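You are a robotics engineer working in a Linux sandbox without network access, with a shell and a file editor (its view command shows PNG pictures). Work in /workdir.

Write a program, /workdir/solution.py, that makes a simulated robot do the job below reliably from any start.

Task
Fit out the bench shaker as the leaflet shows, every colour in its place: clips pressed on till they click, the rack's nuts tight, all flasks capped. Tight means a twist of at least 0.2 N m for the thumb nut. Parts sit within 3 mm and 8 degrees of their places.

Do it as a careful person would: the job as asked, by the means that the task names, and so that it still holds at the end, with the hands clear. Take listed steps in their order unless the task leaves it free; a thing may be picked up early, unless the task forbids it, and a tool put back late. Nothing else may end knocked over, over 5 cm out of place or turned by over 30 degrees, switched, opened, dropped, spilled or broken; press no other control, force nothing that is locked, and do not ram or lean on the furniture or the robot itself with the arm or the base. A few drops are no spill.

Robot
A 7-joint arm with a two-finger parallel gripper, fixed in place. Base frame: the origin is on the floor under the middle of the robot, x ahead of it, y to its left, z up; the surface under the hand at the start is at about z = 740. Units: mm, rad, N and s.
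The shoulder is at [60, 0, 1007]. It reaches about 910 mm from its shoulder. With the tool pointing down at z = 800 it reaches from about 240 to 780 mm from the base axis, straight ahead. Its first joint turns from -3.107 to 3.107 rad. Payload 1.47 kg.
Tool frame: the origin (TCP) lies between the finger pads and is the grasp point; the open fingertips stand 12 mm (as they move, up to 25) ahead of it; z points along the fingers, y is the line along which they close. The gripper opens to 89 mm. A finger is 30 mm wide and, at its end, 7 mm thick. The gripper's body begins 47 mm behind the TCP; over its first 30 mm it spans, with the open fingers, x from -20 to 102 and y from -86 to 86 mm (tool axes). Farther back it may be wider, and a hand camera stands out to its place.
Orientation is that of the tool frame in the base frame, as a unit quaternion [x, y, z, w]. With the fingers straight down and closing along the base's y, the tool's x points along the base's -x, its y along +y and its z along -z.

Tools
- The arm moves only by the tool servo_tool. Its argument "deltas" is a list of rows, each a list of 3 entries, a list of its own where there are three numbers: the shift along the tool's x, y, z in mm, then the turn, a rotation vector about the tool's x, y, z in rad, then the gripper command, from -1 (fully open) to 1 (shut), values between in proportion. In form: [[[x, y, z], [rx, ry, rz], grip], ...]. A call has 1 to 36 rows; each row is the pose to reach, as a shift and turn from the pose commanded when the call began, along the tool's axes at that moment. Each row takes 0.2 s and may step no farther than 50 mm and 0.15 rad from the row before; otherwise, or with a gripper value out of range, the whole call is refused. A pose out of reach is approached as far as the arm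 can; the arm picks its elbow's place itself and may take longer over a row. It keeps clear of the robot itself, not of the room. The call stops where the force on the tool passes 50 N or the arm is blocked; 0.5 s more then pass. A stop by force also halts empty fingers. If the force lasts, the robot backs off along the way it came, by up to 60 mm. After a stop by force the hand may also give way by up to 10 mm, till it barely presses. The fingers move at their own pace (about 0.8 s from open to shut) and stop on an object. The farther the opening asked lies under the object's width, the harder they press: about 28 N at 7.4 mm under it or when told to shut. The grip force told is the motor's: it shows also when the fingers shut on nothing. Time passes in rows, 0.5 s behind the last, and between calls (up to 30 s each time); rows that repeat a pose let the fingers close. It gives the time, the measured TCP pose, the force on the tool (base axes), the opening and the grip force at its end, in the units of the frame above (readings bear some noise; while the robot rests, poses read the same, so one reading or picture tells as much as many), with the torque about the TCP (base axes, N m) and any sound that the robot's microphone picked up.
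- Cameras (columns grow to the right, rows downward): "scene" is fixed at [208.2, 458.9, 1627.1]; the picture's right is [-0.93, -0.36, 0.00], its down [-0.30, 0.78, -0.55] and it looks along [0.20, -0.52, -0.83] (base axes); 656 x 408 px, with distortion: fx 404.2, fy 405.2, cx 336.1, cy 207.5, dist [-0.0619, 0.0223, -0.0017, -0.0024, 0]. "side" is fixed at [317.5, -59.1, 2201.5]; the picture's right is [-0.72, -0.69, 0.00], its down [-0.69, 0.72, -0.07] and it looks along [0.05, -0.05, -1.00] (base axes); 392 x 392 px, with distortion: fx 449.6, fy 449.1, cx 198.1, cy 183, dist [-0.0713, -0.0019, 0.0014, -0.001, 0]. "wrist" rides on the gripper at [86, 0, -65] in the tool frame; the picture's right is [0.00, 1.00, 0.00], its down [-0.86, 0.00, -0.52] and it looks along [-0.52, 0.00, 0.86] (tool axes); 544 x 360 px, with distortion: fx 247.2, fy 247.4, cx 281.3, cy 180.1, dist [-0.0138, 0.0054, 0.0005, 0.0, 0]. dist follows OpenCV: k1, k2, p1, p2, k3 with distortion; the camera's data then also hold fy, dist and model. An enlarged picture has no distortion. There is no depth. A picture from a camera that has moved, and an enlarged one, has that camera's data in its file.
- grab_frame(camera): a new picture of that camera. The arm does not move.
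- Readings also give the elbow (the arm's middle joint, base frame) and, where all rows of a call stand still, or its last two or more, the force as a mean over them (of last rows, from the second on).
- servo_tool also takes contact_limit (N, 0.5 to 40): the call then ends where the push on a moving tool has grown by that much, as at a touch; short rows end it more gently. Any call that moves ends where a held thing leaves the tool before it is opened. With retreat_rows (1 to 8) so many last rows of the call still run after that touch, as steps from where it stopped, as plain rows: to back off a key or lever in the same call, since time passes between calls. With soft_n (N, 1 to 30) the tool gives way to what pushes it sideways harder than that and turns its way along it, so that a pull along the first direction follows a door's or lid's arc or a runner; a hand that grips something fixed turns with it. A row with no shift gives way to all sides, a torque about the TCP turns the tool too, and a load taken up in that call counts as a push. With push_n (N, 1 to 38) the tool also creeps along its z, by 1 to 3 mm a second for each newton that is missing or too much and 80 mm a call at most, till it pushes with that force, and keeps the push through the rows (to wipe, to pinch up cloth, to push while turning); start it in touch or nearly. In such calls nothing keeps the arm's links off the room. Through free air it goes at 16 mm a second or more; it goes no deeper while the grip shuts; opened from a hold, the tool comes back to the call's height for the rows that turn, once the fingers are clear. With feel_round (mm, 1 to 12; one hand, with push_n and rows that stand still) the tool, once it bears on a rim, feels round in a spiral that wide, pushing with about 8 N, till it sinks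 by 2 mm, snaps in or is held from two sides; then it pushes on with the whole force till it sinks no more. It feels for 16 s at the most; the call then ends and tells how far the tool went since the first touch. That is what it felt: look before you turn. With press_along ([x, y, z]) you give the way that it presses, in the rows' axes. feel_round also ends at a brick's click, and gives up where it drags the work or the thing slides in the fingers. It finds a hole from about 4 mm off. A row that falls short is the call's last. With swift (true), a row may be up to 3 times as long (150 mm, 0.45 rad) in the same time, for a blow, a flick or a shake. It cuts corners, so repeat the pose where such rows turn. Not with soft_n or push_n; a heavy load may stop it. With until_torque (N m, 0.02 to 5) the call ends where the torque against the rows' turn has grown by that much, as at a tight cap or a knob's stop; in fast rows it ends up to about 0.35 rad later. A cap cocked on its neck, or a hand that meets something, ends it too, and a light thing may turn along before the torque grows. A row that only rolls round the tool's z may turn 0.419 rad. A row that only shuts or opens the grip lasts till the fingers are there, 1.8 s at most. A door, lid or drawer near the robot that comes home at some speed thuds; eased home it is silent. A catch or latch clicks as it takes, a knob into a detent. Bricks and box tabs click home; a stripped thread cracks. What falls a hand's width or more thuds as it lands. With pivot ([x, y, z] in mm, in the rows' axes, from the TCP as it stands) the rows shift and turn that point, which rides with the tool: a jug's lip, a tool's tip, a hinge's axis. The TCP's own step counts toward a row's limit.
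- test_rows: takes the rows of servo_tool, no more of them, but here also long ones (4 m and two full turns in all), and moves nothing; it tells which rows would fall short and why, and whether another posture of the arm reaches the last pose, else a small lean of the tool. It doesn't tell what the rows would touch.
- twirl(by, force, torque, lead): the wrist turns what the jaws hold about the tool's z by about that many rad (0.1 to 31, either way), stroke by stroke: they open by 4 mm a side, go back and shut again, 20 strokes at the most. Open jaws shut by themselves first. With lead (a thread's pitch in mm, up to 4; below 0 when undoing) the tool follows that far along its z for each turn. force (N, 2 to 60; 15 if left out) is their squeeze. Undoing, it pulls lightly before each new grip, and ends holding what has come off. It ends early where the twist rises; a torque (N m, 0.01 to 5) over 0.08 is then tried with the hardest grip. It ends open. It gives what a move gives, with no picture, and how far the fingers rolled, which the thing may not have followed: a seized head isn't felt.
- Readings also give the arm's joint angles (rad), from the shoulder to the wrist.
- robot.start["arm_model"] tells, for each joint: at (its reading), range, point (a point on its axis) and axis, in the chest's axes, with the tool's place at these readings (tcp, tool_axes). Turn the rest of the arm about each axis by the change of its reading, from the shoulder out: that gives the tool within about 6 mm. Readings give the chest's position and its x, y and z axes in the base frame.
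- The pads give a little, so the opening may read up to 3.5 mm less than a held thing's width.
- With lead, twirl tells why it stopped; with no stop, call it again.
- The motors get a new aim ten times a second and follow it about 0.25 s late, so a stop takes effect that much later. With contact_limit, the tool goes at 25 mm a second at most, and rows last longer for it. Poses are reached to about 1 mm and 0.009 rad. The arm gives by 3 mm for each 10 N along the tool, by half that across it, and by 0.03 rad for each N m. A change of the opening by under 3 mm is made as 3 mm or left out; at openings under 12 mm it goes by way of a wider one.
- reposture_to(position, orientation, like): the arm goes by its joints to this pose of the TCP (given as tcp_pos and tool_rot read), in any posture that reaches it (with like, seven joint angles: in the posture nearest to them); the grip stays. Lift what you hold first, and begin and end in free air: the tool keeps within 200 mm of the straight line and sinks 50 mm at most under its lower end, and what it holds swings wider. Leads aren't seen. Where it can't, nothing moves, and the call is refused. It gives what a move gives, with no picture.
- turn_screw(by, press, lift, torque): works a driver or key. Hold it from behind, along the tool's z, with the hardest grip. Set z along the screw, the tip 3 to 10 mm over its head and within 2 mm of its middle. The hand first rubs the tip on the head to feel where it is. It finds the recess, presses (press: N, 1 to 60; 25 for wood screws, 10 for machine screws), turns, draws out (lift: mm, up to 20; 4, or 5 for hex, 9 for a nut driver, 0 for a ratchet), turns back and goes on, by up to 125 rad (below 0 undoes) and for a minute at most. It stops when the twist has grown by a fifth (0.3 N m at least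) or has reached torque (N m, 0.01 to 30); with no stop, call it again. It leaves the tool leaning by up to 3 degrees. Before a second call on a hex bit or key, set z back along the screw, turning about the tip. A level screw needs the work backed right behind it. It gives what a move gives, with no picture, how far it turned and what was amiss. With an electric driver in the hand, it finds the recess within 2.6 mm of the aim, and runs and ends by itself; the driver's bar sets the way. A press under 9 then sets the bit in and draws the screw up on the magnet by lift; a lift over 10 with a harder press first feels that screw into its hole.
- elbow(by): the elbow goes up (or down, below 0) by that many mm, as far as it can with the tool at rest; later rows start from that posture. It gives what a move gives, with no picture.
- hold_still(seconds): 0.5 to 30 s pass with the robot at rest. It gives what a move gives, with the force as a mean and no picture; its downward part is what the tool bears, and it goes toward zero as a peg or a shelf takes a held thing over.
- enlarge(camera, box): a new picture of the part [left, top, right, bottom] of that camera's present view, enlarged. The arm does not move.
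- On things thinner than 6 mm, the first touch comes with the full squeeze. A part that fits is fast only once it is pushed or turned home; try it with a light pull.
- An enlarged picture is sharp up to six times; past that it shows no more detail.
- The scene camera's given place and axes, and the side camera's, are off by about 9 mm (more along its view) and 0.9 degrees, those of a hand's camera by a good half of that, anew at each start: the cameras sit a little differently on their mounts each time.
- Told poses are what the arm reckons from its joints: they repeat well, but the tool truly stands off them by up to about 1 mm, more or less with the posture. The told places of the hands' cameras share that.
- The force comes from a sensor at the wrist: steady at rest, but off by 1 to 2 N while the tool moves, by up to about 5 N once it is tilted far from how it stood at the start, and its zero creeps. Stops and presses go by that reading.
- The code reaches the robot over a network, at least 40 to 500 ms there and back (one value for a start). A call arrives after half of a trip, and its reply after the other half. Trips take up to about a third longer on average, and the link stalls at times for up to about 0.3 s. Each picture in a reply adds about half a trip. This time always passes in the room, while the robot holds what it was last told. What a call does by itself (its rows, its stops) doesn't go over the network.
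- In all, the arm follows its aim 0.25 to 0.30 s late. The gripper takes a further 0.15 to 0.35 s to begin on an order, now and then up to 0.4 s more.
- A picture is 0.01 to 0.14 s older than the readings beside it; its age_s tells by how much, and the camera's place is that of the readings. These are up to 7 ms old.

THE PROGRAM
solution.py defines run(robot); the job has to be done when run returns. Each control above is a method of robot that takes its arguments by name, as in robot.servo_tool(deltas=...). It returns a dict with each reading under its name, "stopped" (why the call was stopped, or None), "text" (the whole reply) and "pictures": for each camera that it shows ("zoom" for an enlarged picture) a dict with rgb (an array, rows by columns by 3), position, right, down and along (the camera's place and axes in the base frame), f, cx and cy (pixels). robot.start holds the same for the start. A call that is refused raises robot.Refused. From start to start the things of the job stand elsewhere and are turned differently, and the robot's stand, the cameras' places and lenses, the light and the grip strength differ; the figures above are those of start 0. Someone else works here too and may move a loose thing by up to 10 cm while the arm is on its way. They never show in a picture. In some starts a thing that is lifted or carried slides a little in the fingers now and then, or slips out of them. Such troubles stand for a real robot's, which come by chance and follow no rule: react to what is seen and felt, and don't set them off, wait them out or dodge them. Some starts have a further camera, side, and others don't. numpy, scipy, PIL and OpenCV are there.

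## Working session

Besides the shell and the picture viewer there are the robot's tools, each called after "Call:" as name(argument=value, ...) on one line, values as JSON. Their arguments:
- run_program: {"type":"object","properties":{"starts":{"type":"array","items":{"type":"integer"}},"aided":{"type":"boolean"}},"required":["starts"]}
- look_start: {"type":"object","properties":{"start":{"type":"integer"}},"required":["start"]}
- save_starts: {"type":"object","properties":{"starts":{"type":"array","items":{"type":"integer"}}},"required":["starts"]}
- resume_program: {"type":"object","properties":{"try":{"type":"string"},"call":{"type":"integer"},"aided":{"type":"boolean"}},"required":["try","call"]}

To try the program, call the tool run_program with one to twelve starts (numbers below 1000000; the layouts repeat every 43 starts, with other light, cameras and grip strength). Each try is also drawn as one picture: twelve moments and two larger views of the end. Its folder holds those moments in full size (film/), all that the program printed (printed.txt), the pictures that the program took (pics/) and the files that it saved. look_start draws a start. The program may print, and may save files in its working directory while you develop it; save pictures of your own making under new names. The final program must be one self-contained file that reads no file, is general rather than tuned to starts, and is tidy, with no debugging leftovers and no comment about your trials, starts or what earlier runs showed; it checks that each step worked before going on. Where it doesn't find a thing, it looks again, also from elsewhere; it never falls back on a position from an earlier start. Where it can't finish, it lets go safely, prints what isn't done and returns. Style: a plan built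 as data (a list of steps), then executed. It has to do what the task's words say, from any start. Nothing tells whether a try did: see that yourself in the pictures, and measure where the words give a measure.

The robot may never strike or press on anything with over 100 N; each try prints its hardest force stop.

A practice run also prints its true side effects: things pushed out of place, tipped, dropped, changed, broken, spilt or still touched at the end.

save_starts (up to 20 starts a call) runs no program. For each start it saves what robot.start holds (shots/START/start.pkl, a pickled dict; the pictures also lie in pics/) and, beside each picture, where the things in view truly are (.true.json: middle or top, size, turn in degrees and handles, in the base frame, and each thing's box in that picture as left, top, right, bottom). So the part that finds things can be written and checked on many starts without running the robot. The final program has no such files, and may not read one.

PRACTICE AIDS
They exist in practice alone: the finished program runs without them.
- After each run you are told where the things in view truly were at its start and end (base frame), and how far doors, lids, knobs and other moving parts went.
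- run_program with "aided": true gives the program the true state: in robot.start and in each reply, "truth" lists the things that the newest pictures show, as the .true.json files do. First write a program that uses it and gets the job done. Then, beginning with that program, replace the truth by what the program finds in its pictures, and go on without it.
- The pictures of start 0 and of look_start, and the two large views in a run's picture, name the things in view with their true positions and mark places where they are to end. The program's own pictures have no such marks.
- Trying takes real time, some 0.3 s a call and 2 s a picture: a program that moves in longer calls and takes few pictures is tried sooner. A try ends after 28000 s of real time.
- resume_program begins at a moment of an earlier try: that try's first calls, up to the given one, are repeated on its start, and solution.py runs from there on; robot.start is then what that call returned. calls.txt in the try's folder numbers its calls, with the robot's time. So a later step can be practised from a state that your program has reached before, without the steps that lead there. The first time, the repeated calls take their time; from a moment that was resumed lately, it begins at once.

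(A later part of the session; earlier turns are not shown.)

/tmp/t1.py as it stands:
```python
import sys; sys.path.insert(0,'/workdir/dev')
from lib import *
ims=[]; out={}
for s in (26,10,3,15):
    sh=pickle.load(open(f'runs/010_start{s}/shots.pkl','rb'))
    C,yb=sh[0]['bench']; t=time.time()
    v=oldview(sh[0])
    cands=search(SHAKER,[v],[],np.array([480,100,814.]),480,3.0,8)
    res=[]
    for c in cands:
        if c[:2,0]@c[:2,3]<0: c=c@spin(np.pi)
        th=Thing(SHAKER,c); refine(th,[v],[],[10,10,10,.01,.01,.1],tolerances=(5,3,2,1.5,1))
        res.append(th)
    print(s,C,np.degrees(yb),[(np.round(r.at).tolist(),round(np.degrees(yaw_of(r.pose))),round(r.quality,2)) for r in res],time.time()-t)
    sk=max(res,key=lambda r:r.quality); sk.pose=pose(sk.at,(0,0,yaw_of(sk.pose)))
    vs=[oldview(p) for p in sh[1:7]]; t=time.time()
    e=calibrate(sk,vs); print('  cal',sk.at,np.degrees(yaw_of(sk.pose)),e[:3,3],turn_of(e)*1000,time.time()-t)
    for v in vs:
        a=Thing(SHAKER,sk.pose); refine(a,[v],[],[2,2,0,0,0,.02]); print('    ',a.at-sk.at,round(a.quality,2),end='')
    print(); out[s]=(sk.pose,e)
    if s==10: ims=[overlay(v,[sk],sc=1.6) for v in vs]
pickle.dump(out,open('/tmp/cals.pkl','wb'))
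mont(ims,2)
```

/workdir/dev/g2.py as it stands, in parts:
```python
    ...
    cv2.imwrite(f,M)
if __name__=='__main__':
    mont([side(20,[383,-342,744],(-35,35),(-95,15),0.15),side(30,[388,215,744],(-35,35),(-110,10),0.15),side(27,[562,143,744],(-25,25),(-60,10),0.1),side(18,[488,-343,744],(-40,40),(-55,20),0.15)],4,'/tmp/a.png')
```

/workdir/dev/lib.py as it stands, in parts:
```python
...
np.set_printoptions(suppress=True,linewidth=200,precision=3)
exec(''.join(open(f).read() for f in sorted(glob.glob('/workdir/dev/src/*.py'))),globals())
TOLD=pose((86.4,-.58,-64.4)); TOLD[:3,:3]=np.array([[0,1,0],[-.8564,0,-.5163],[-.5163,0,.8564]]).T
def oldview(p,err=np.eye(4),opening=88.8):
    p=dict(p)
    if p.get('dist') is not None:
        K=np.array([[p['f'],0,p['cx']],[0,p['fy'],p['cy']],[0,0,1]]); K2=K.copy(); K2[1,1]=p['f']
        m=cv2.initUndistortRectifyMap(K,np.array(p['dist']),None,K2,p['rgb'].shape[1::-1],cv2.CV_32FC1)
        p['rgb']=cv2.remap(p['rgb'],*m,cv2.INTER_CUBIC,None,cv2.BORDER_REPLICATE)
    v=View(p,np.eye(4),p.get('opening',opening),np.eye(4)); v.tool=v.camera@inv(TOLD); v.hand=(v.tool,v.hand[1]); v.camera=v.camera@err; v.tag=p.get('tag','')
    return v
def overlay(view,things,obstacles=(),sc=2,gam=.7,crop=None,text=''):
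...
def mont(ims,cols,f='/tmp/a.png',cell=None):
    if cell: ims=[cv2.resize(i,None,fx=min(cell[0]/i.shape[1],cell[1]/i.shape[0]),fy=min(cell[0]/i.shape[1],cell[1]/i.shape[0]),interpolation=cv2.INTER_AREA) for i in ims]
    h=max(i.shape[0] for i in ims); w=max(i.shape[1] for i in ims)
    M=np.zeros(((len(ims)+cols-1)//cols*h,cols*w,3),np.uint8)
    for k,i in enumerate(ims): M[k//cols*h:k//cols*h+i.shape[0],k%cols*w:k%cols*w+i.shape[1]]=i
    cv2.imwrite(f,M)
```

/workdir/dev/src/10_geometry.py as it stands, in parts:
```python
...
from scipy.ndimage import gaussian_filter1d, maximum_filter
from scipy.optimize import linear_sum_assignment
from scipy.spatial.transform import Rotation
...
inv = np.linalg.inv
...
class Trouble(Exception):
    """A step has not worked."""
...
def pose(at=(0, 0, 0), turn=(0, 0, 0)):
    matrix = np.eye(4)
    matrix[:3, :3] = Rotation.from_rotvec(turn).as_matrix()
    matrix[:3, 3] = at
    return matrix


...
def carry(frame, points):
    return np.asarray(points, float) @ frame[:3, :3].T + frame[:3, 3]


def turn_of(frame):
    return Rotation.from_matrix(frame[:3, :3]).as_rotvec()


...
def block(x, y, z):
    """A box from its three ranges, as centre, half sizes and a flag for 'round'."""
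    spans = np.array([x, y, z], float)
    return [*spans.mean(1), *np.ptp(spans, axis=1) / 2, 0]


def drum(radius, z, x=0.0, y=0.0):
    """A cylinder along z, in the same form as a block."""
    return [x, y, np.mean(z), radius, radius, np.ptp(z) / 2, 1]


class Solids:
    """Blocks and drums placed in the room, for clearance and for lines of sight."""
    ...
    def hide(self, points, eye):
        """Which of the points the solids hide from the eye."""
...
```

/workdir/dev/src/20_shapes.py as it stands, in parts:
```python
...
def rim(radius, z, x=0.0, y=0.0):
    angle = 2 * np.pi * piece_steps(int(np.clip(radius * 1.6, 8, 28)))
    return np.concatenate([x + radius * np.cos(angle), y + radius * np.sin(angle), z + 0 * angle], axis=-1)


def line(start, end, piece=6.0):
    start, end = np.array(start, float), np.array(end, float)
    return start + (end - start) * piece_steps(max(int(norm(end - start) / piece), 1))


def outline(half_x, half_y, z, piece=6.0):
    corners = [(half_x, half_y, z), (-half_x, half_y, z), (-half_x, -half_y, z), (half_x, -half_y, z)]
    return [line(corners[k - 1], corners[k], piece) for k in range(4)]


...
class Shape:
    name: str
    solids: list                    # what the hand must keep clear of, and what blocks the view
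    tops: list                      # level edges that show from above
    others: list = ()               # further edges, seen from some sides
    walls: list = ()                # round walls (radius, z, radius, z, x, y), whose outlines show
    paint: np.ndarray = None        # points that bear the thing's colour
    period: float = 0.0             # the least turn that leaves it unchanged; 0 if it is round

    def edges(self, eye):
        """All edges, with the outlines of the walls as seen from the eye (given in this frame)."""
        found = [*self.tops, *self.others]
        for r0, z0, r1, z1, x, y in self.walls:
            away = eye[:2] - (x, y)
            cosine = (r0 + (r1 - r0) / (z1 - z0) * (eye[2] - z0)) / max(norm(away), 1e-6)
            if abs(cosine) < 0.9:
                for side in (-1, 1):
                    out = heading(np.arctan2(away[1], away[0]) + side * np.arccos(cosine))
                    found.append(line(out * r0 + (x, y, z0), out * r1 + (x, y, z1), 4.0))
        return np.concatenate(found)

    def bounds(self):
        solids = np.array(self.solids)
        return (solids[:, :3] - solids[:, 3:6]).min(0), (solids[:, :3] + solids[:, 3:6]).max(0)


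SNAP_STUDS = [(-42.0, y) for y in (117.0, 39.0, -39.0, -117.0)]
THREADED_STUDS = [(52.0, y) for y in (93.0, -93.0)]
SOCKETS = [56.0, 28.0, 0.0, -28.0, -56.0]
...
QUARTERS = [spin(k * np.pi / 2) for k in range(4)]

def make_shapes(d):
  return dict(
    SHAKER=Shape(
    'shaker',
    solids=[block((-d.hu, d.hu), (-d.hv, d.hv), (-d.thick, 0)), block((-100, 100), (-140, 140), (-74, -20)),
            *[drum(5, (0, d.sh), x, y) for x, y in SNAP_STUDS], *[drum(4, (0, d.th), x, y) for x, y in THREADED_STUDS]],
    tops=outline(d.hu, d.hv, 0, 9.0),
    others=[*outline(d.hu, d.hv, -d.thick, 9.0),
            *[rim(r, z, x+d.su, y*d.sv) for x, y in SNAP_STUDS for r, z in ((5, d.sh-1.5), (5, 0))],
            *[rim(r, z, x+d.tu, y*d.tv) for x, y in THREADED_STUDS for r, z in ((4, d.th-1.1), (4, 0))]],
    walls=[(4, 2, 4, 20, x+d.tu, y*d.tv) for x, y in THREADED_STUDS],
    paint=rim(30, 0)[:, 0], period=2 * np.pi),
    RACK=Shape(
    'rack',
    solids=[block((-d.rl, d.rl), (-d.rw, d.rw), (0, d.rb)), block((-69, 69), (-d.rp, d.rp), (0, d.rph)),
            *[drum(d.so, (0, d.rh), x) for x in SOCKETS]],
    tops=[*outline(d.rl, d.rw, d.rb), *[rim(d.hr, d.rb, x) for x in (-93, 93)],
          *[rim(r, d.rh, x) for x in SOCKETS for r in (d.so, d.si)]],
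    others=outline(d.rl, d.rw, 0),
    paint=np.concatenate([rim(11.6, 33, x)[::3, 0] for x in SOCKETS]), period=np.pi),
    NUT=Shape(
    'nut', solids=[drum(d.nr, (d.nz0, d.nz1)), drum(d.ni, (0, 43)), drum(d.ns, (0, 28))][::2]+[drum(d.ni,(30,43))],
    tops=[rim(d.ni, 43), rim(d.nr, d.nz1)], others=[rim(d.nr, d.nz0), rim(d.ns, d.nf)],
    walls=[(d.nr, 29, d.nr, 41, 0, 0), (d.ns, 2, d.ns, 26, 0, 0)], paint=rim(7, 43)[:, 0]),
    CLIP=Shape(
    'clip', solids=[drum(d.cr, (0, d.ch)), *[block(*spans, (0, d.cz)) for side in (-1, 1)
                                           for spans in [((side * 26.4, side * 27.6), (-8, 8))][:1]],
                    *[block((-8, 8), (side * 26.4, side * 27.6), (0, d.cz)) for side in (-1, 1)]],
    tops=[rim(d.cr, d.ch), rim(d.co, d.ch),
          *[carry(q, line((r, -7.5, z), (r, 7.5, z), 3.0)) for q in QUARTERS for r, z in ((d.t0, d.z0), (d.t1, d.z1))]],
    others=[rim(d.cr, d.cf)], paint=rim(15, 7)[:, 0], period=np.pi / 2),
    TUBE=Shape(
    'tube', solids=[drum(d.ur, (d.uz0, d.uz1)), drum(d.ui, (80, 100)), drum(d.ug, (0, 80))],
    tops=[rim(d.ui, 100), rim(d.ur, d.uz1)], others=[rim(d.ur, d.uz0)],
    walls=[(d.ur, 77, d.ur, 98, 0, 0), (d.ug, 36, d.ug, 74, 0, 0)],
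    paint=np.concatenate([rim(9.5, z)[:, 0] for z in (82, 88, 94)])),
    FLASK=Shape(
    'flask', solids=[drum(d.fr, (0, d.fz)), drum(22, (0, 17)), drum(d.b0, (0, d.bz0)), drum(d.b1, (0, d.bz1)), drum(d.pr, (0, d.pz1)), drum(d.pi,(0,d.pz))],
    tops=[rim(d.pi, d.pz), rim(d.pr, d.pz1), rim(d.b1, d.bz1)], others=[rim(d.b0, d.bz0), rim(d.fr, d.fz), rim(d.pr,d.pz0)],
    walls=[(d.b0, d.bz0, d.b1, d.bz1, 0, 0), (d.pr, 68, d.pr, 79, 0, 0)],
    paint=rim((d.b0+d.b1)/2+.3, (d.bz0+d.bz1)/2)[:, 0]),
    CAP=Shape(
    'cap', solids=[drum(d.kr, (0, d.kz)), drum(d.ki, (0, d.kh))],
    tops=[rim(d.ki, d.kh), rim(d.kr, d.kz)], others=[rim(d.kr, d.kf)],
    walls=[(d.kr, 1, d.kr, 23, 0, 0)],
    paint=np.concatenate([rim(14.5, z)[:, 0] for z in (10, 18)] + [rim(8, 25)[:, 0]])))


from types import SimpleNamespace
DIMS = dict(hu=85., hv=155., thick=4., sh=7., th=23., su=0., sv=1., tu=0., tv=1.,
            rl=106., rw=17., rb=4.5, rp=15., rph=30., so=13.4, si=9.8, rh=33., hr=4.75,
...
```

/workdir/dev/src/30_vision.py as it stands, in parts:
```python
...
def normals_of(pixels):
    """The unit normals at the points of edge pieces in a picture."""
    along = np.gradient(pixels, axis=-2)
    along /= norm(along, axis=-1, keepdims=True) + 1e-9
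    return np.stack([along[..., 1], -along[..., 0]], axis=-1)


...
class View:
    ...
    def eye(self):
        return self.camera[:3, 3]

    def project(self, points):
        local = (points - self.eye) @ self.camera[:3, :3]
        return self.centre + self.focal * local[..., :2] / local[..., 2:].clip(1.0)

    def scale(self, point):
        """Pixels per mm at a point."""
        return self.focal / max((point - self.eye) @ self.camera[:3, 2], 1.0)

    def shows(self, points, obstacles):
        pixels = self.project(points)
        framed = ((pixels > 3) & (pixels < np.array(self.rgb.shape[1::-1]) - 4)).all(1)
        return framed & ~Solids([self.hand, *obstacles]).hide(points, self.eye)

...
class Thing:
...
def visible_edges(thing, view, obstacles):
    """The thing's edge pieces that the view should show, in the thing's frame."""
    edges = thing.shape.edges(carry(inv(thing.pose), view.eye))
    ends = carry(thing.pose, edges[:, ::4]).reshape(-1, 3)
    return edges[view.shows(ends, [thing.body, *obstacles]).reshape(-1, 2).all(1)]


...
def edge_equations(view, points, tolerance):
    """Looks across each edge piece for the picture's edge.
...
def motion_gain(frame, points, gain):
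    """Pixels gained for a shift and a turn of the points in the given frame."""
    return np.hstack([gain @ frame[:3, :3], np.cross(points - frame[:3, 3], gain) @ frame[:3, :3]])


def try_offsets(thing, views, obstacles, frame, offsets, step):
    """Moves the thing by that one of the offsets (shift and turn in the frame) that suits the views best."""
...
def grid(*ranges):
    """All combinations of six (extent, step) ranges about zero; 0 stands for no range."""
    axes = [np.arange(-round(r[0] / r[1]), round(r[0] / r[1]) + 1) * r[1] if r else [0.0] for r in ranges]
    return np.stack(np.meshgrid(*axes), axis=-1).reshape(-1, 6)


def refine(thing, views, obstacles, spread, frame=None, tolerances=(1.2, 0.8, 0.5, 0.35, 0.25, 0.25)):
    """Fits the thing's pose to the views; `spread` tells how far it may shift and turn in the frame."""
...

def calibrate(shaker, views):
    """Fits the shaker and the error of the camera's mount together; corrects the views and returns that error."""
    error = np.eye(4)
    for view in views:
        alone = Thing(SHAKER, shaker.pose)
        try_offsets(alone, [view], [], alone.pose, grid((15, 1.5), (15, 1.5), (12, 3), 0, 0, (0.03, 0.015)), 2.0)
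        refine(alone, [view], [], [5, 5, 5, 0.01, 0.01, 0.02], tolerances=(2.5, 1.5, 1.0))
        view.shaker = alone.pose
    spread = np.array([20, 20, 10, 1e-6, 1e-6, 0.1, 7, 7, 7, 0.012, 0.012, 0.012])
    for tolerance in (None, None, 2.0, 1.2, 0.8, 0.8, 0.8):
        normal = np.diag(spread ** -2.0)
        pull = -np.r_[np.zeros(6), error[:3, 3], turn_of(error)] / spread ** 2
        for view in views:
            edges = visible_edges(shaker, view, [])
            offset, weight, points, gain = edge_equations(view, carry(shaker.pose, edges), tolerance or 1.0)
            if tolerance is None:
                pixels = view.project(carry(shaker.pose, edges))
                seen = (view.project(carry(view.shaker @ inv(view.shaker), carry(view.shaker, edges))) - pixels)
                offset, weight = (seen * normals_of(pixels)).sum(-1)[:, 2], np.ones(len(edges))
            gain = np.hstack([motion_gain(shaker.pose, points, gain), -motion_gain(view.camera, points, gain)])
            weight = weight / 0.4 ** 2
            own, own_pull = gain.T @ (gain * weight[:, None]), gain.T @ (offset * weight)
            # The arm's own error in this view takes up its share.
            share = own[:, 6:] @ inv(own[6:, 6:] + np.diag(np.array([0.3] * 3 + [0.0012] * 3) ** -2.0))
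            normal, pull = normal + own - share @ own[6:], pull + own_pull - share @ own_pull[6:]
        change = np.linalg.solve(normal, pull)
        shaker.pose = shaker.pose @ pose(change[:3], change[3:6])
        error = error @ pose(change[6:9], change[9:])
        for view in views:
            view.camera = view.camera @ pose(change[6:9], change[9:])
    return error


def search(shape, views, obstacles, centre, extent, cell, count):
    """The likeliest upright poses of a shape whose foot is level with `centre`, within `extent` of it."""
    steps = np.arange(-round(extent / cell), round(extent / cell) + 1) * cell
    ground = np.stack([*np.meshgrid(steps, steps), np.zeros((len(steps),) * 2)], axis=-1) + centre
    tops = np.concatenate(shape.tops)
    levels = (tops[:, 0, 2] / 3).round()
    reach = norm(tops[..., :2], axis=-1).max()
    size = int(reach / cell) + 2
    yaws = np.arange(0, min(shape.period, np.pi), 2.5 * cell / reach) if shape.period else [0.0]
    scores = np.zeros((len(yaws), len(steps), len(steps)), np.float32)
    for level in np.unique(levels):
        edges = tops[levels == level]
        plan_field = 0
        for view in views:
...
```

View /tmp/a.png

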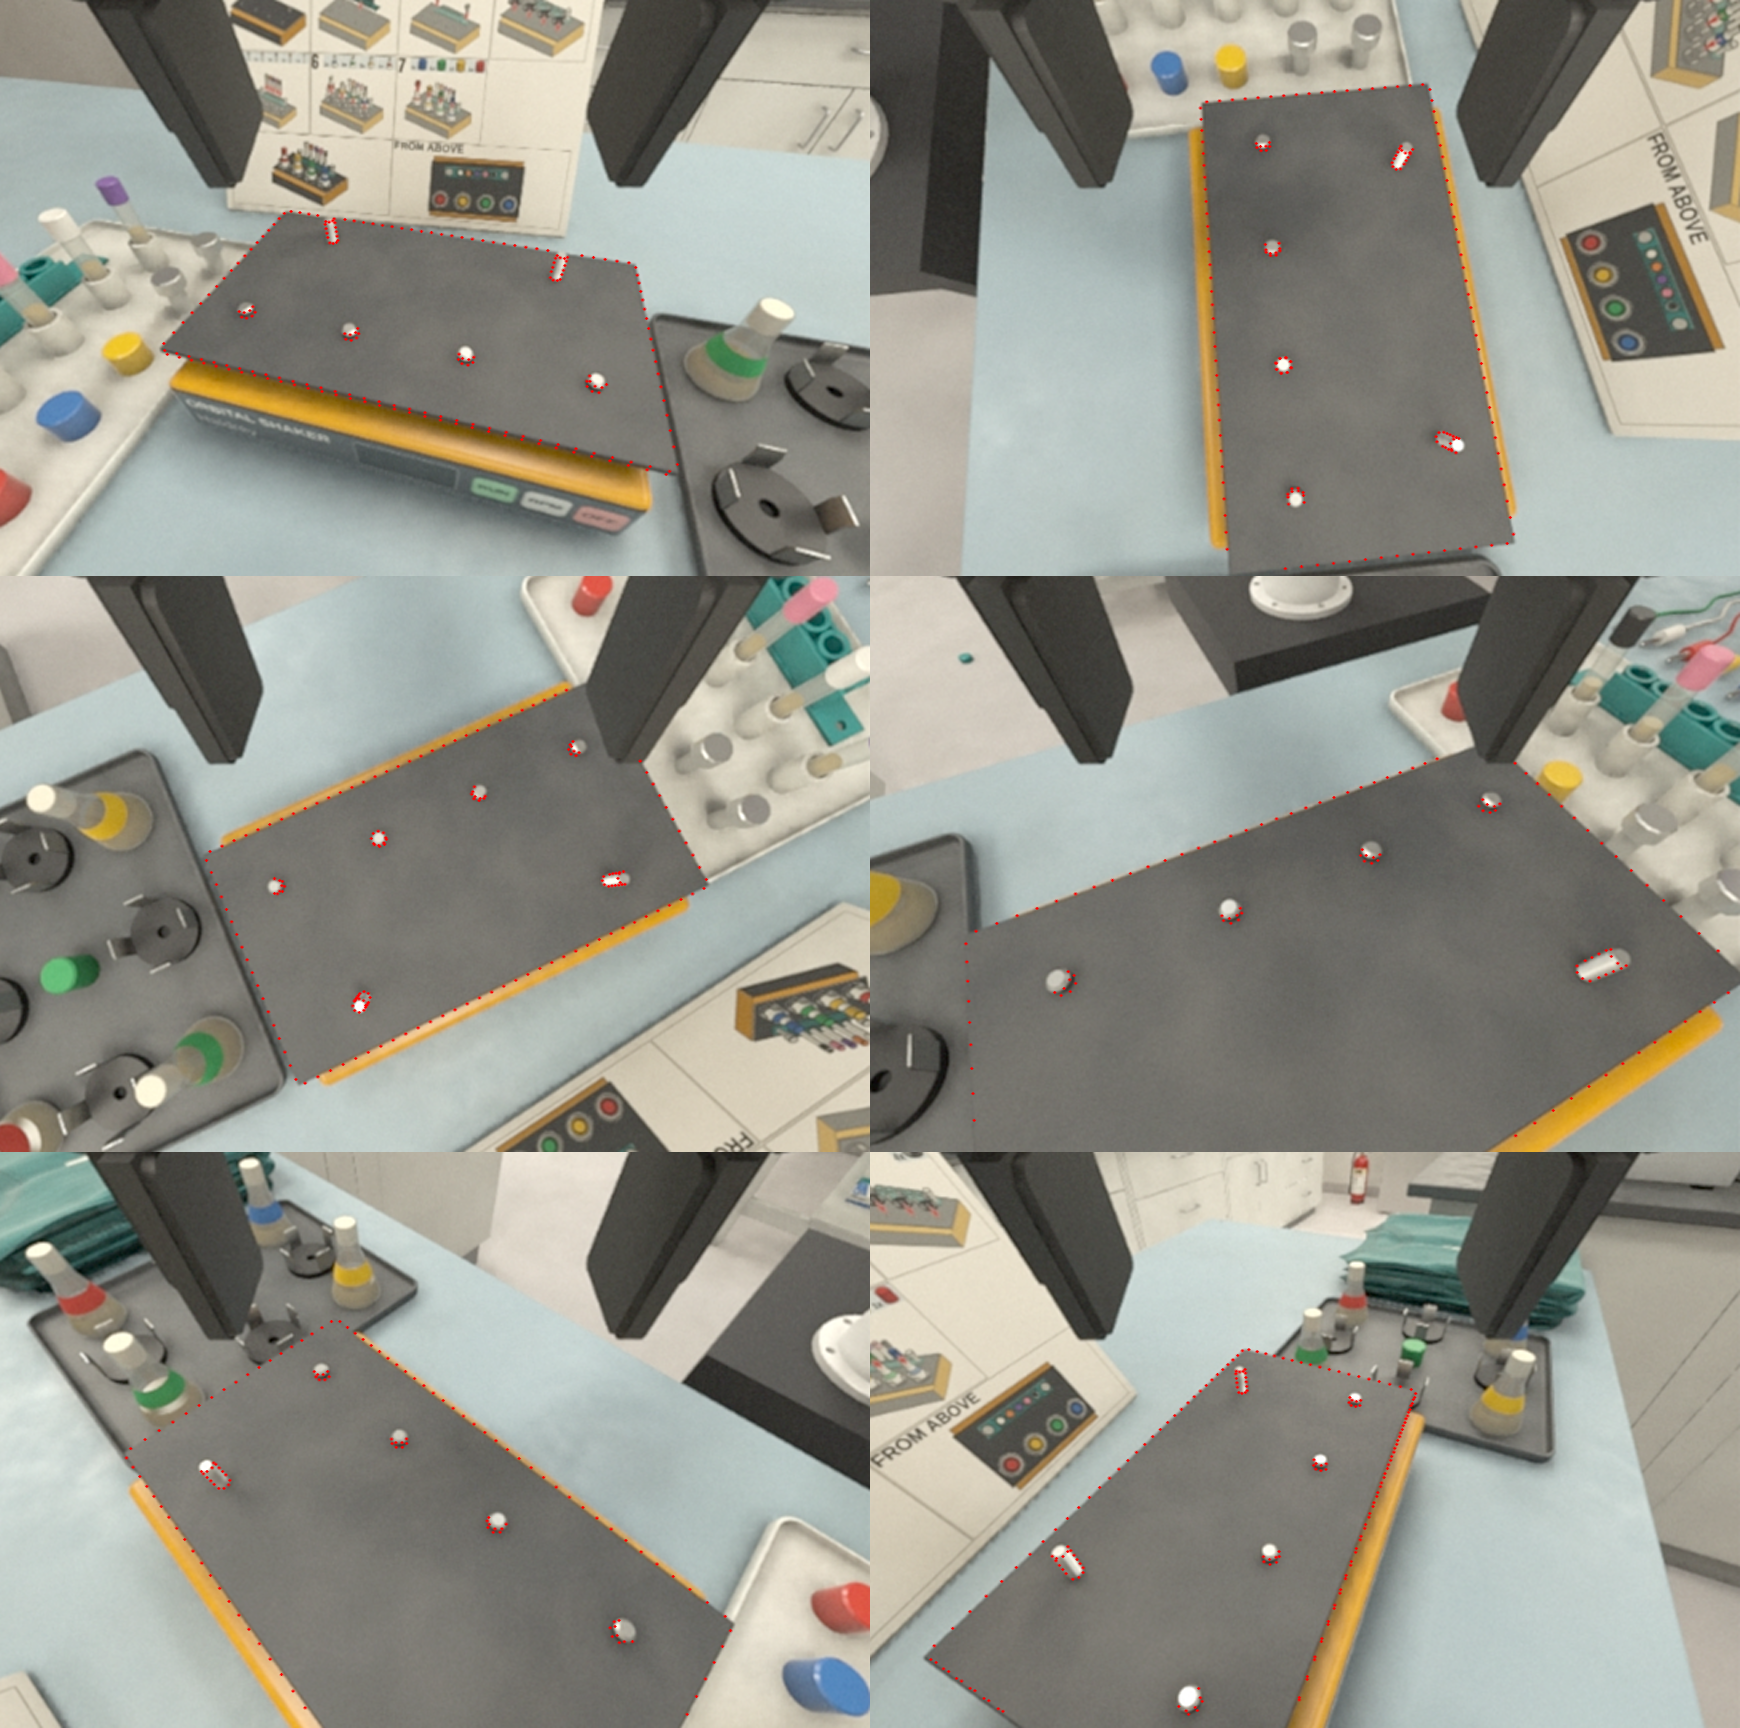

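```bash
cd /workdir; python3 - <<'E'
import re
f='dev/src/30_vision.py'; s=open(f).read()
a=s.index('def calibrate('); b=s.index('def search(')
s=s[:a]+'''def calibrate(shaker, views):
    """Fits the shaker and the error of the camera's mount together; corrects the views and returns that error."""
    sightings = []
    for view in views:
        alone = Thing(SHAKER, shaker.pose)
        try_offsets(alone, [view], [], alone.pose, grid((24, 2), (24, 2), (16, 4), 0, 0, (0.02, 0.02)), 3.0)
        refine(alone, [view], [], [6, 6, 6, 0.02, 0.02, 0.02], tolerances=(3, 2, 1.5, 1, 0.7, 0.5))
        if alone.quality > 0.5:
            edges = visible_edges(alone, view, [])
            offset, weight, _, _ = edge_equations(view, carry(alone.pose, edges), 0.8)
            pixels = view.project(carry(alone.pose, edges))
            normal = normals_of(pixels)[:, 2]
            sightings.append((view, edges[:, 2], pixels[:, 2] + normal * offset[:, None],
                              normal * np.sqrt(weight)[:, None] / 0.4))
    if len(sightings) < 4:
        raise Trouble('too few pictures show the shaker')
    # Unknown: the shaker's place and heading, the mount's error, and the arm's own small error in each view.
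    spread = np.array([30, 30, 15, 0.1] + [7] * 3 + [0.012] * 3 + ([0.3] * 3 + [0.0012] * 3) * len(sightings))

    def unpack(scaled):
        values = scaled * spread
        return (shaker.pose @ pose(values[:3], (0, 0, values[3])),
                *[pose(six[:3], six[3:]) for six in values[4:].reshape(-1, 6)])

    def misfit(scaled):
        place, error, *wobbles = unpack(scaled)
        return np.concatenate([scaled] + [
            ((view.project(carry(view.camera @ inv(view.camera @ error @ wobble) @ place, points)) - seen) * normal).sum(1)
            for (view, points, seen, normal), wobble in zip(sightings, wobbles)])

    shaker.pose, error, *_ = unpack(least_squares(misfit, np.zeros(len(spread))).x)
    for view in views:
        view.camera = view.camera @ error
    return error


'''+s[b:]
open(f,'w').write(s)
f='dev/src/10_geometry.py'; s=open(f).read()
s=s.replace('import linear_sum_assignment','import least_squares, linear_sum_assignment'); open(f,'w').write(s)
f='dev/src/20_shapes.py'; s=open(f).read()
s=s.replace('''    paint: np.ndarray = None ''','''    plates: list = ()               # plates (half length, half width, z, z), whose outlines show
    paint: np.ndarray = None ''')
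s=s.replace('''        found = [*self.tops, *self.others]
''','''        found = list(self.marks)
        for half_x, half_y, low, high in self.plates:
            facing = (eye[0] > half_x, eye[1] > half_y, eye[0] < -half_x, eye[1] < -half_y)
            found += [outline(half_x, half_y, low if facing[k] else high)[k] for k in range(4)]
''')
s=s.replace('''    tops: list                      # level edges that show from above
    others: list = ()               # further edges, seen from some sides
''','''    marks: list                     # edges that stay where they are from wherever one looks
''')
s=s.replace("def outline(half_x, half_y, z, piece=6.0):","def outline(half_x, half_y, z):").replace("line(corners[k - 1], corners[k], piece)","line(corners[k - 1], corners[k], 8.0)")
a=s.index('def make_shapes'); b=s.index('from types import')
s=s[:a]+'''def make_shapes(d):
  return dict(
    SHAKER=Shape(
    'shaker',
    solids=[block((-d.hu, d.hu), (-d.hv, d.hv), (-d.thick, 0)), block((-100, 100), (-140, 140), (-74, -20)),
            *[drum(5, (0, d.sh), x, y) for x, y in SNAP_STUDS], *[drum(4, (0, d.th), x, y) for x, y in THREADED_STUDS]],
    marks=[*[rim(d.sr, z, x+d.su, y*d.sv) for x, y in SNAP_STUDS for z in (d.sh, 0)],
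           *[rim(d.tr, z, x+d.tu, y*d.tv) for x, y in THREADED_STUDS for z in (d.th, 0)]],
    walls=[(d.tr, 2, d.tr, 20, x+d.tu, y*d.tv) for x, y in THREADED_STUDS],
    plates=[(d.hu, d.hv, -d.thick, 0)],
    paint=rim(30, 0)[:, 0], period=2 * np.pi),
    RACK=Shape(
    'rack',
    solids=[block((-d.rl, d.rl), (-d.rw, d.rw), (0, d.rb)), block((-69, 69), (-d.rp, d.rp), (0, d.rph)),
            *[drum(d.so, (0, d.rh), x) for x in SOCKETS]],
    marks=[*[rim(d.hr, d.rb, x*d.hx) for x in (-93, 93)], *[rim(r, d.rh, x*d.sx) for x in SOCKETS for r in (d.so, d.si)]],
    plates=[(d.rl, d.rw, 0, d.rb)],
    paint=np.concatenate([rim(11.6, 33, x)[::3, 0] for x in SOCKETS]), period=np.pi),
    NUT=Shape(
    'nut', solids=[drum(d.nr, (d.nz0, d.nz1)), drum(d.ni, (30, 43)), drum(d.ns, (0, 28))],
    marks=[rim(d.ni, 43), rim(d.nr, d.nz1), rim(d.nr, d.nz0), rim(d.ns, d.nf)],
    walls=[(d.nr, 29, d.nr, 41, 0, 0), (d.ns, 2, d.ns, 26, 0, 0)], paint=rim(7, 43)[:, 0]),
    CLIP=Shape(
    'clip', solids=[drum(d.cr, (0, d.ch)), *[block((side * 26.4, side * 27.6), (-8, 8), (0, d.cz)) for side in (-1, 1)],
                    *[block((-8, 8), (side * 26.4, side * 27.6), (0, d.cz)) for side in (-1, 1)]],
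    marks=[rim(d.cr, d.ch), rim(d.co, d.ch), rim(d.cr, d.cf),
           *[carry(q, line((r, -7.5, z), (r, 7.5, z), 3.0)) for q in QUARTERS for r, z in ((d.t0, d.z0), (d.t1, d.z1))]],
    paint=rim(15, 7)[:, 0], period=np.pi / 2),
    TUBE=Shape(
    'tube', solids=[drum(d.ur, (d.uz0, d.uz1)), drum(d.ui, (80, 100)), drum(d.ug, (0, 80))],
    marks=[rim(d.ui, 100), rim(d.ur, d.uz1), rim(d.ur, d.uz0)],
    walls=[(d.ur, 77, d.ur, 98, 0, 0), (d.ug, 36, d.ug, 74, 0, 0)],
    paint=np.concatenate([rim(9.5, z)[:, 0] for z in (82, 88, 94)])),
    FLASK=Shape(
    'flask', solids=[drum(d.fr, (0, d.fz)), drum(22, (0, 17)), drum(d.b0, (0, d.bz0)), drum(d.b1, (0, d.bz1)), drum(d.pr, (0, d.pz1)), drum(d.pi,(0,d.pz))],
    marks=[rim(d.pi, d.pz), rim(d.b1, d.bz1), rim(d.b0, d.bz0), rim(d.fr, d.fz), rim(d.pr,d.pz0)],
    walls=[(d.b0, d.bz0, d.b1, d.bz1, 0, 0), (d.pr, 68, d.pr, 79, 0, 0)],
    paint=rim((d.b0+d.b1)/2+.3, (d.bz0+d.bz1)/2)[:, 0]),
    CAP=Shape(
    'cap', solids=[drum(d.kr, (0, d.kz)), drum(d.ki, (0, d.kh))],
    marks=[rim(d.ki, d.kh), rim(d.kr, d.kz), rim(d.kr, d.kf)],
    walls=[(d.kr, 1, d.kr, 23, 0, 0)],
    paint=np.concatenate([rim(14.5, z)[:, 0] for z in (10, 18)] + [rim(8, 25)[:, 0]])))


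'''+s[b:]
s=s.replace("sh=7., th=23.,","sh=5.5, th=22., sr=5., tr=4., hx=1., sx=1.,").replace("pi=8.5","pi=9.5")
open(f,'w').write(s)
f='dev/src/30_vision.py'; s=open(f).read()
s=s.replace("    tops = np.concatenate(shape.tops)\n","    tops = shape.edges(np.array([0, 0, 1e4]))\n    tops = tops[~Solids([(np.eye(4), shape.solids)]).hide(tops[:, 2], np.array([0, 0, 150.0]))]\n")
open(f,'w').write(s)
E
python3 /tmp/t1.py
```

```text
26 [608.165 325.688] 45.0 [([598.0, 318.0, 815.0], 46, 0.63), ([439.0, 159.0, 815.0], 45, 0.37), ([659.0, 267.0, 809.0], 45, 0.36), ([459.0, 181.0, 814.0], 45, 0.27), ([476.0, 194.0, 814.0], 45, 0.26), ([574.0, 299.0, 818.0], 46, 0.31), ([367.0, 427.0, 818.0], 134, 0.28), ([418.0, 179.0, 815.0], 45, 0.25)] 4.9907262325286865
  cal [608.555 325.74  813.439] 44.84073002717437 [ 1.438 -2.028 -2.125] [-13.466   0.226   8.061] 5.985903978347778
     [ 0.063 -0.143  0.   ] 0.76     [ 0.349 -0.859 -0.   ] 0.89     [ 0.681 -0.122 -0.   ] 0.86     [ 1.046 -0.573 -0.   ] 0.75     [ 0.533 -0.039 -0.   ] 0.78     [-0.476 -0.279 -0.   ] 0.73
10 [ 506. -210.] 0.0 [([510.0, -208.0, 815.0], 0, 0.76), ([505.0, -185.0, 822.0], -1, 0.36), ([513.0, -134.0, 807.0], -1, 0.37), ([511.0, -167.0, 811.0], 2, 0.33), ([452.0, 50.0, 812.0], 90, 0.24), ([453.0, 69.0, 810.0], 90, 0.16), ([782.0, 26.0, 815.0], -80, 0.32), ([436.0, 127.0, 806.0], 92, 0.26)] 4.4849653244018555
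  cal [ 509.898 -200.261  813.438] -0.06461140573348303 [ 2.712 -1.944  6.242] [-6.996 -0.038  0.907] 5.967870712280273
     [-0.887  0.188 -0.   ] 0.71     [-0.94  -0.043 -0.   ] 0.89     [-0.709 -0.246 -0.   ] 0.86     [-0.335  0.242 -0.   ] 0.77     [-0.101  0.32   0.   ] 0.77     [-0.999 -0.021 -0.   ] 0.73
3 [471.165 463.688] 45.0 [([461.0, 470.0, 807.0], 46, 0.73), ([323.0, 273.0, 819.0], 46, 0.36), ([360.0, 312.0, 821.0], 46, 0.27), ([340.0, 291.0, 822.0], 46, 0.27), ([441.0, 449.0, 808.0], 46, 0.36), ([352.0, 310.0, 815.0], 51, 0.26), ([615.0, 134.0, 814.0], -42, 0.21), ([412.0, 415.0, 811.0], 46, 0.33)] 4.292193174362183
  cal [466.072 466.899 812.724] 45.66864611866894 [-2.859  4.751 -6.148] [ 2.412 -2.323 -1.775] 5.122456789016724
     [-1.241 -0.161 -0.   ] 0.77     [-0.667 -0.328 -0.   ] 0.87     [-0.334 -0.291  0.   ] 0.84     [-0.852  0.159 -0.   ] 0.79     [-0.56  -0.098 -0.   ] 0.79     [-1.006 -0.241 -0.   ] 0.68
15 [ 560. -200.] 0.0 [([560.0, -202.0, 812.0], 0, 0.73), ([558.0, -123.0, 813.0], 0, 0.36), ([553.0, -179.0, 821.0], 0, 0.38), ([559.0, -155.0, 810.0], 1, 0.34), ([554.0, -162.0, 818.0], 0, 0.35), ([561.0, -282.0, 811.0], 0, 0.47), ([488.0, 60.0, 812.0], 88, 0.22), ([558.0, -218.0, 812.0], 1, 0.37)] 4.442164659500122
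  cal [ 559.647 -200.063  813.159] -0.19267902413318913 [-3.647  3.003  5.235] [ 0.566 -3.733 11.351] 5.4198455810546875
     [-0.4   -0.304 -0.   ] 0.75     [ 0.234 -0.06  -0.   ] 0.87     [ 0.041  0.024 -0.   ] 0.86     [-0.076 -0.566 -0.   ] 0.78     [-0.029 -0.702 -0.   ] 0.77     [-0.271 -0.736 -0.   ] 0.75
```

```bash
cd /workdir; export OMP_NUM_THREADS=1 OPENBLAS_NUM_THREADS=1; sed -i '1s/^/import os; os.environ["OPENBLAS_NUM_THREADS"]="1"\n/' dev/lib.py; cat > dev/dims.py <<'E'
import sys; sys.path.insert(0,'/workdir/dev')
from lib import *
import lib
def fitdims(kind,groups,names,spread,wob=(0.3,0.0012),rounds=(1.0,0.6,0.4,0.3,0.25),dprior=1.0,obst=None):
    """groups: list of (pose, [views], obstacles)"""
    D=dict(lib.DIMS); poses=[g[0].copy() for g in groups]; W=[[np.eye(4) for v in g[1]] for g in groups]
    sp=np.maximum(spread,1e-6); base=[g[0].copy() for g in groups]
    nv=sum(len(g[1]) for g in groups); x=np.zeros(len(names)+6*len(groups)+6*nv)
    dsc=np.array([dprior*(0.01 if abs(D[n]-1)<.1 else 1) for n in names]); ws=np.array([wob[0]]*3+[wob[1]]*3)
    def shp(x): 
        d=dict(D); d.update({n:D[n]+x[i]*dsc[i] for i,n in enumerate(names)}); return make_shapes(SimpleNamespace(**d))[kind],d
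    def P(x,gi,k):
        a=x[len(names)+6*gi:][:6]*sp; w=x[len(names)+6*len(groups)+6*k:][:6]*ws
        return base[gi]@pose(a[:3],a[3:]),pose(w[:3],w[3:])
    for tol in rounds:
        S,_=shp(x); k=0; H=np.eye(len(x)); b=-x.copy(); res=[]; out=[]
        Sd=[shp(x+1e-4*np.eye(len(x))[i])[0] for i in range(len(names))]
        for gi,g in enumerate(groups):
            for v in g[1]:
                p,w=P(x,gi,k); T=v.camera@inv(v.camera@w)@p; th=Thing(S,T); eye=carry(inv(T),v.eye)
                E=S.edges(eye); ends=carry(T,E[:,::4]).reshape(-1,3); vis=v.shows(ends,[th.body,*g[2]]).reshape(-1,2).all(1)
                sc=v.scale(th.at); off,wt,pts,gain=edge_equations(v,carry(T,E[vis]),max(.8,tol*sc))
                J=np.zeros((len(off),len(x)))
                for i,Si in enumerate(Sd):
                    Ei=Si.edges(eye)
                    if Ei.shape==E.shape: J[:,i]=(((Ei-E)[vis,2]@T[:3,:3].T)*gain).sum(1)/1e-4
                J[:,len(names)+6*gi:][:,:6]=motion_gain(T,pts,gain)*sp
                J[:,len(names)+6*len(groups)+6*k:][:,:6]=-motion_gain(v.camera,pts,gain)*ws
                wt=wt/(0.3**2+(0.1*sc)**2); H+=J.T@(J*wt[:,None]); b+=J.T@(off*wt); k+=1; res.append(np.median(abs(off))/sc); out.append((v,th,g[2]))
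        x=x+np.linalg.solve(H,b)
    S,d=shp(x); sd=np.sqrt(np.diag(inv(H)))
    print(kind,'med',np.median(res).round(3),', '.join(f'{n}={d[n]:.3f}±{sd[i]*dsc[i]:.2f}' for i,n in enumerate(names)))
    print('  pose changes',[np.round((x[len(names)+6*gi:][:6]*sp)[:3],1).tolist() for gi in range(len(groups))])
    return out,x[len(names)+6*len(groups):].reshape(-1,6)*ws
if __name__=='__main__':
    cals=pickle.load(open('/tmp/cals.pkl','rb')); G=[]
    for s in cals:
        sh=pickle.load(open(f'runs/010_start{s}/shots.pkl','rb')); G.append((cals[s][0],[oldview(p,cals[s][1]) for p in sh[1:9]],[]))
    out,w=fitdims('SHAKER',G,'hu hv thick sh th sr tr su sv tu tv'.split(),[2,2,2,0,0,.01],wob=(.6,.003))
    print(np.c_[w[:,:3],w[:,3:]*1000].round(1))
E
time python3 dev/dims.py
```

```text
SHAKER med 0.119 hu=84.924±0.08, hv=155.820±0.15, thick=2.585±0.14, sh=5.807±0.05, th=22.167±0.06, sr=4.499±0.01, tr=3.315±0.02, su=0.082±0.05, sv=0.999±0.00, tu=0.414±0.06, tv=1.002±0.00
  pose changes [[-0.8, -0.1, -1.3], [-0.1, -0.3, -0.5], [0.1, -0.1, -0.8], [-0.2, -0.0, -0.5]]
[[ 0.5  0.1  0.1  3.7 -0.8 -0.9]
 [-0.2  0.4 -0.2 -0.2  2.2 -1.8]
 [ 0.7  0.1  0.2 -3.3 -1.9 -2.8]
 [ 0.8  0.1 -0.1 -1.6 -4.3 -2.4]
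 [ 1.   0.  -0.3 -0.7 -6.4 -4.7]
 [ 0.1 -0.4 -0.   0.9 -0.1 -3.6]
 [ 0.6  0.1 -0.2  2.2 -1.5 -3.6]
 [-0.1 -0.5 -0.   2.3 -1.9 -3.6]
 [-0.2  0.9  0.1  1.  -1.9  0.4]
 [-0.2  0.2 -0.2  1.6 -2.  -0.5]
 [-0.3 -0.3 -0.3  1.   0.5  0. ]
 [ 0.3 -0.2 -0.1  1.2 -0.8  1.1]
 [ 0.2  0.2  0.1  0.1  1.  -0.9]
 [-0.5  0.   0.1 -0.3  4.2  0.5]
 [-0.2 -1.1  0.  -4.5  0.5  3.6]
 [-0.1 -0.5 -0.3 -1.7 -0.   1.4]
 [ 0.6  0.7 -0.5  2.5 -6.6  1.2]
 [-0.5  0.5 -0.   4.   0.1 -1.2]
 [-0.4  0.1 -0.   2.   1.5 -0.3]
 [-0.1  0.1 -0.2  3.4  2.9  0.9]
 [ 0.3  0.4  0.   1.5  1.2 -1. ]
 [-0.7 -0.2  0.6 -2.   3.   3.9]
 [-0.4 -0.2  0.7 -1.7  2.4  1.5]
 [-0.1 -0.1 -0.1 -1.8  0.5  2.5]
 [-0.2  0.7 -0.   1.1  0.4  0.3]
 [-0.2  0.1 -0.  -0.3  2.2  0.3]
 [ 0.1 -0.1 -0.1 -0.7  0.7  0.5]
 [ 0.4  0.4  0.   1.3 -3.3 -0.5]
 [ 0.2  0.3 -0.2  2.9 -1.9 -1.7]
 [-0.3 -0.3  0.5  1.6  2.6  1.7]
 [ 0.2 -0.4  0.2  1.2  2.2 -0.6]
 [ 0.3 -0.6 -0.3  2.2  0.1 -0.6]]
real	0m2.627s
user	0m2.348s
sys	0m0.232s
```

```bash
cd /workdir; sed -i 's/hv=155., thick=4./hv=156., thick=3./' dev/src/20_shapes.py; cat > /tmp/t3.py <<'E'
import sys; sys.path.insert(0,'/workdir/dev')
from dims import *
sh=pickle.load(open('runs/007_start0/shots.pkl','rb'))
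vs=[oldview(p) for p in sh[:19]]
sk=Thing(SHAKER,pose((560,-100,813)))
t=time.time(); e=calibrate(sk,vs[::2]); print(sk.at,e[:3,3],turn_of(e)*1000,time.time()-t)
cals=pickle.load(open('/tmp/cals.pkl','rb')); 
pickle.dump((sk.pose,e),open('/tmp/cal_0.pkl','wb'))
vs=[oldview(p,e) for p in sh[:23]]
out,w=fitdims('SHAKER',[(sk.pose,vs,[])],'hu hv thick sh th sr tr su sv tu tv'.split(),[2,2,2,0,0,.01],wob=(.4,.002))
print(np.c_[w[:,:3],w[:,3:]*1000].round(1))
out2,w=fitdims('SHAKER',[(sk.pose,vs[19:],[])],'sh th sr tr'.split(),[2,2,0,0,0,.01],wob=(.4,.002))
mont([overlay(v,[t],sc=1.6) for v,t,_ in out2],2)
E
python3 /tmp/t3.py
```

```text
[559.954 -99.539 813.433] [  2.448  -2.91  -11.367] [ 2.53  -2.157 -3.897] 8.444009065628052
SHAKER med 0.118 hu=84.933±0.07, hv=155.938±0.12, thick=3.529±0.11, sh=5.459±0.04, th=21.716±0.06, sr=4.705±0.01, tr=3.630±0.01, su=0.002±0.04, sv=1.001±0.00, tu=0.153±0.05, tv=1.003±0.00
  pose changes [[-0.1, 0.0, 0.1]]
[[-0.   0.1 -0.2  0.2  2.2  1.4]
 [-0.4 -0.1  0.  -1.7  2.7  1.8]
 [-0.3 -0.2 -0.3 -2.4  1.5 -0.7]
 [ 0.3 -0.   0.3 -2.  -0.6 -1.5]
 [-0.3  0.1 -0.3 -0.8 -1.8 -1.2]
 [-0.5  0.1  0.2  1.6 -0.6 -0.5]
 [ 0.2  0.1  0.   2.4  1.  -0.5]
 [ 0.4 -0.2 -0.1  0.8  0.4  2.3]
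 [ 0.  -0.   0.2  1.6  1.9  0.9]
 [ 0.1  0.1  0.2  3.3 -1.2 -0.4]
 [ 0.   0.3  0.2  0.4 -2.6 -0.1]
 [ 0.1  0.  -0.1 -1.1  0.4  0.3]
 [-0.2  0.   0.1 -0.6  1.7  1.6]
 [ 0.2  0.5  0.3  0.1  1.9 -0.3]
 [-0.2 -0.  -0.3 -3.   0.9  0.9]
 [ 0.  -0.  -0.2  0.6 -0.6  0.3]
 [ 0.4 -0.1 -0.  -1.4 -2.5 -1.5]
 [ 0.1 -0.4 -0.1  1.3 -0.4  0.9]
 [-0.3 -0.3 -0.1  1.8  0.6 -1.4]
 [-0.1 -0.1 -0.1  0.6 -0.6 -0.1]
 [-0.  -0.   0.4  1.4 -0.4 -0.2]
 [-0.1  0.   0.1  2.4 -0.8 -0.2]
 [-0.4  0.  -0.3  0.1 -0.4  1. ]]
SHAKER med 0.066 sh=5.852±0.10, th=21.559±0.11, sr=4.398±0.04, tr=3.992±0.03
  pose changes [[-0.1, -0.0, 0.0]]
```

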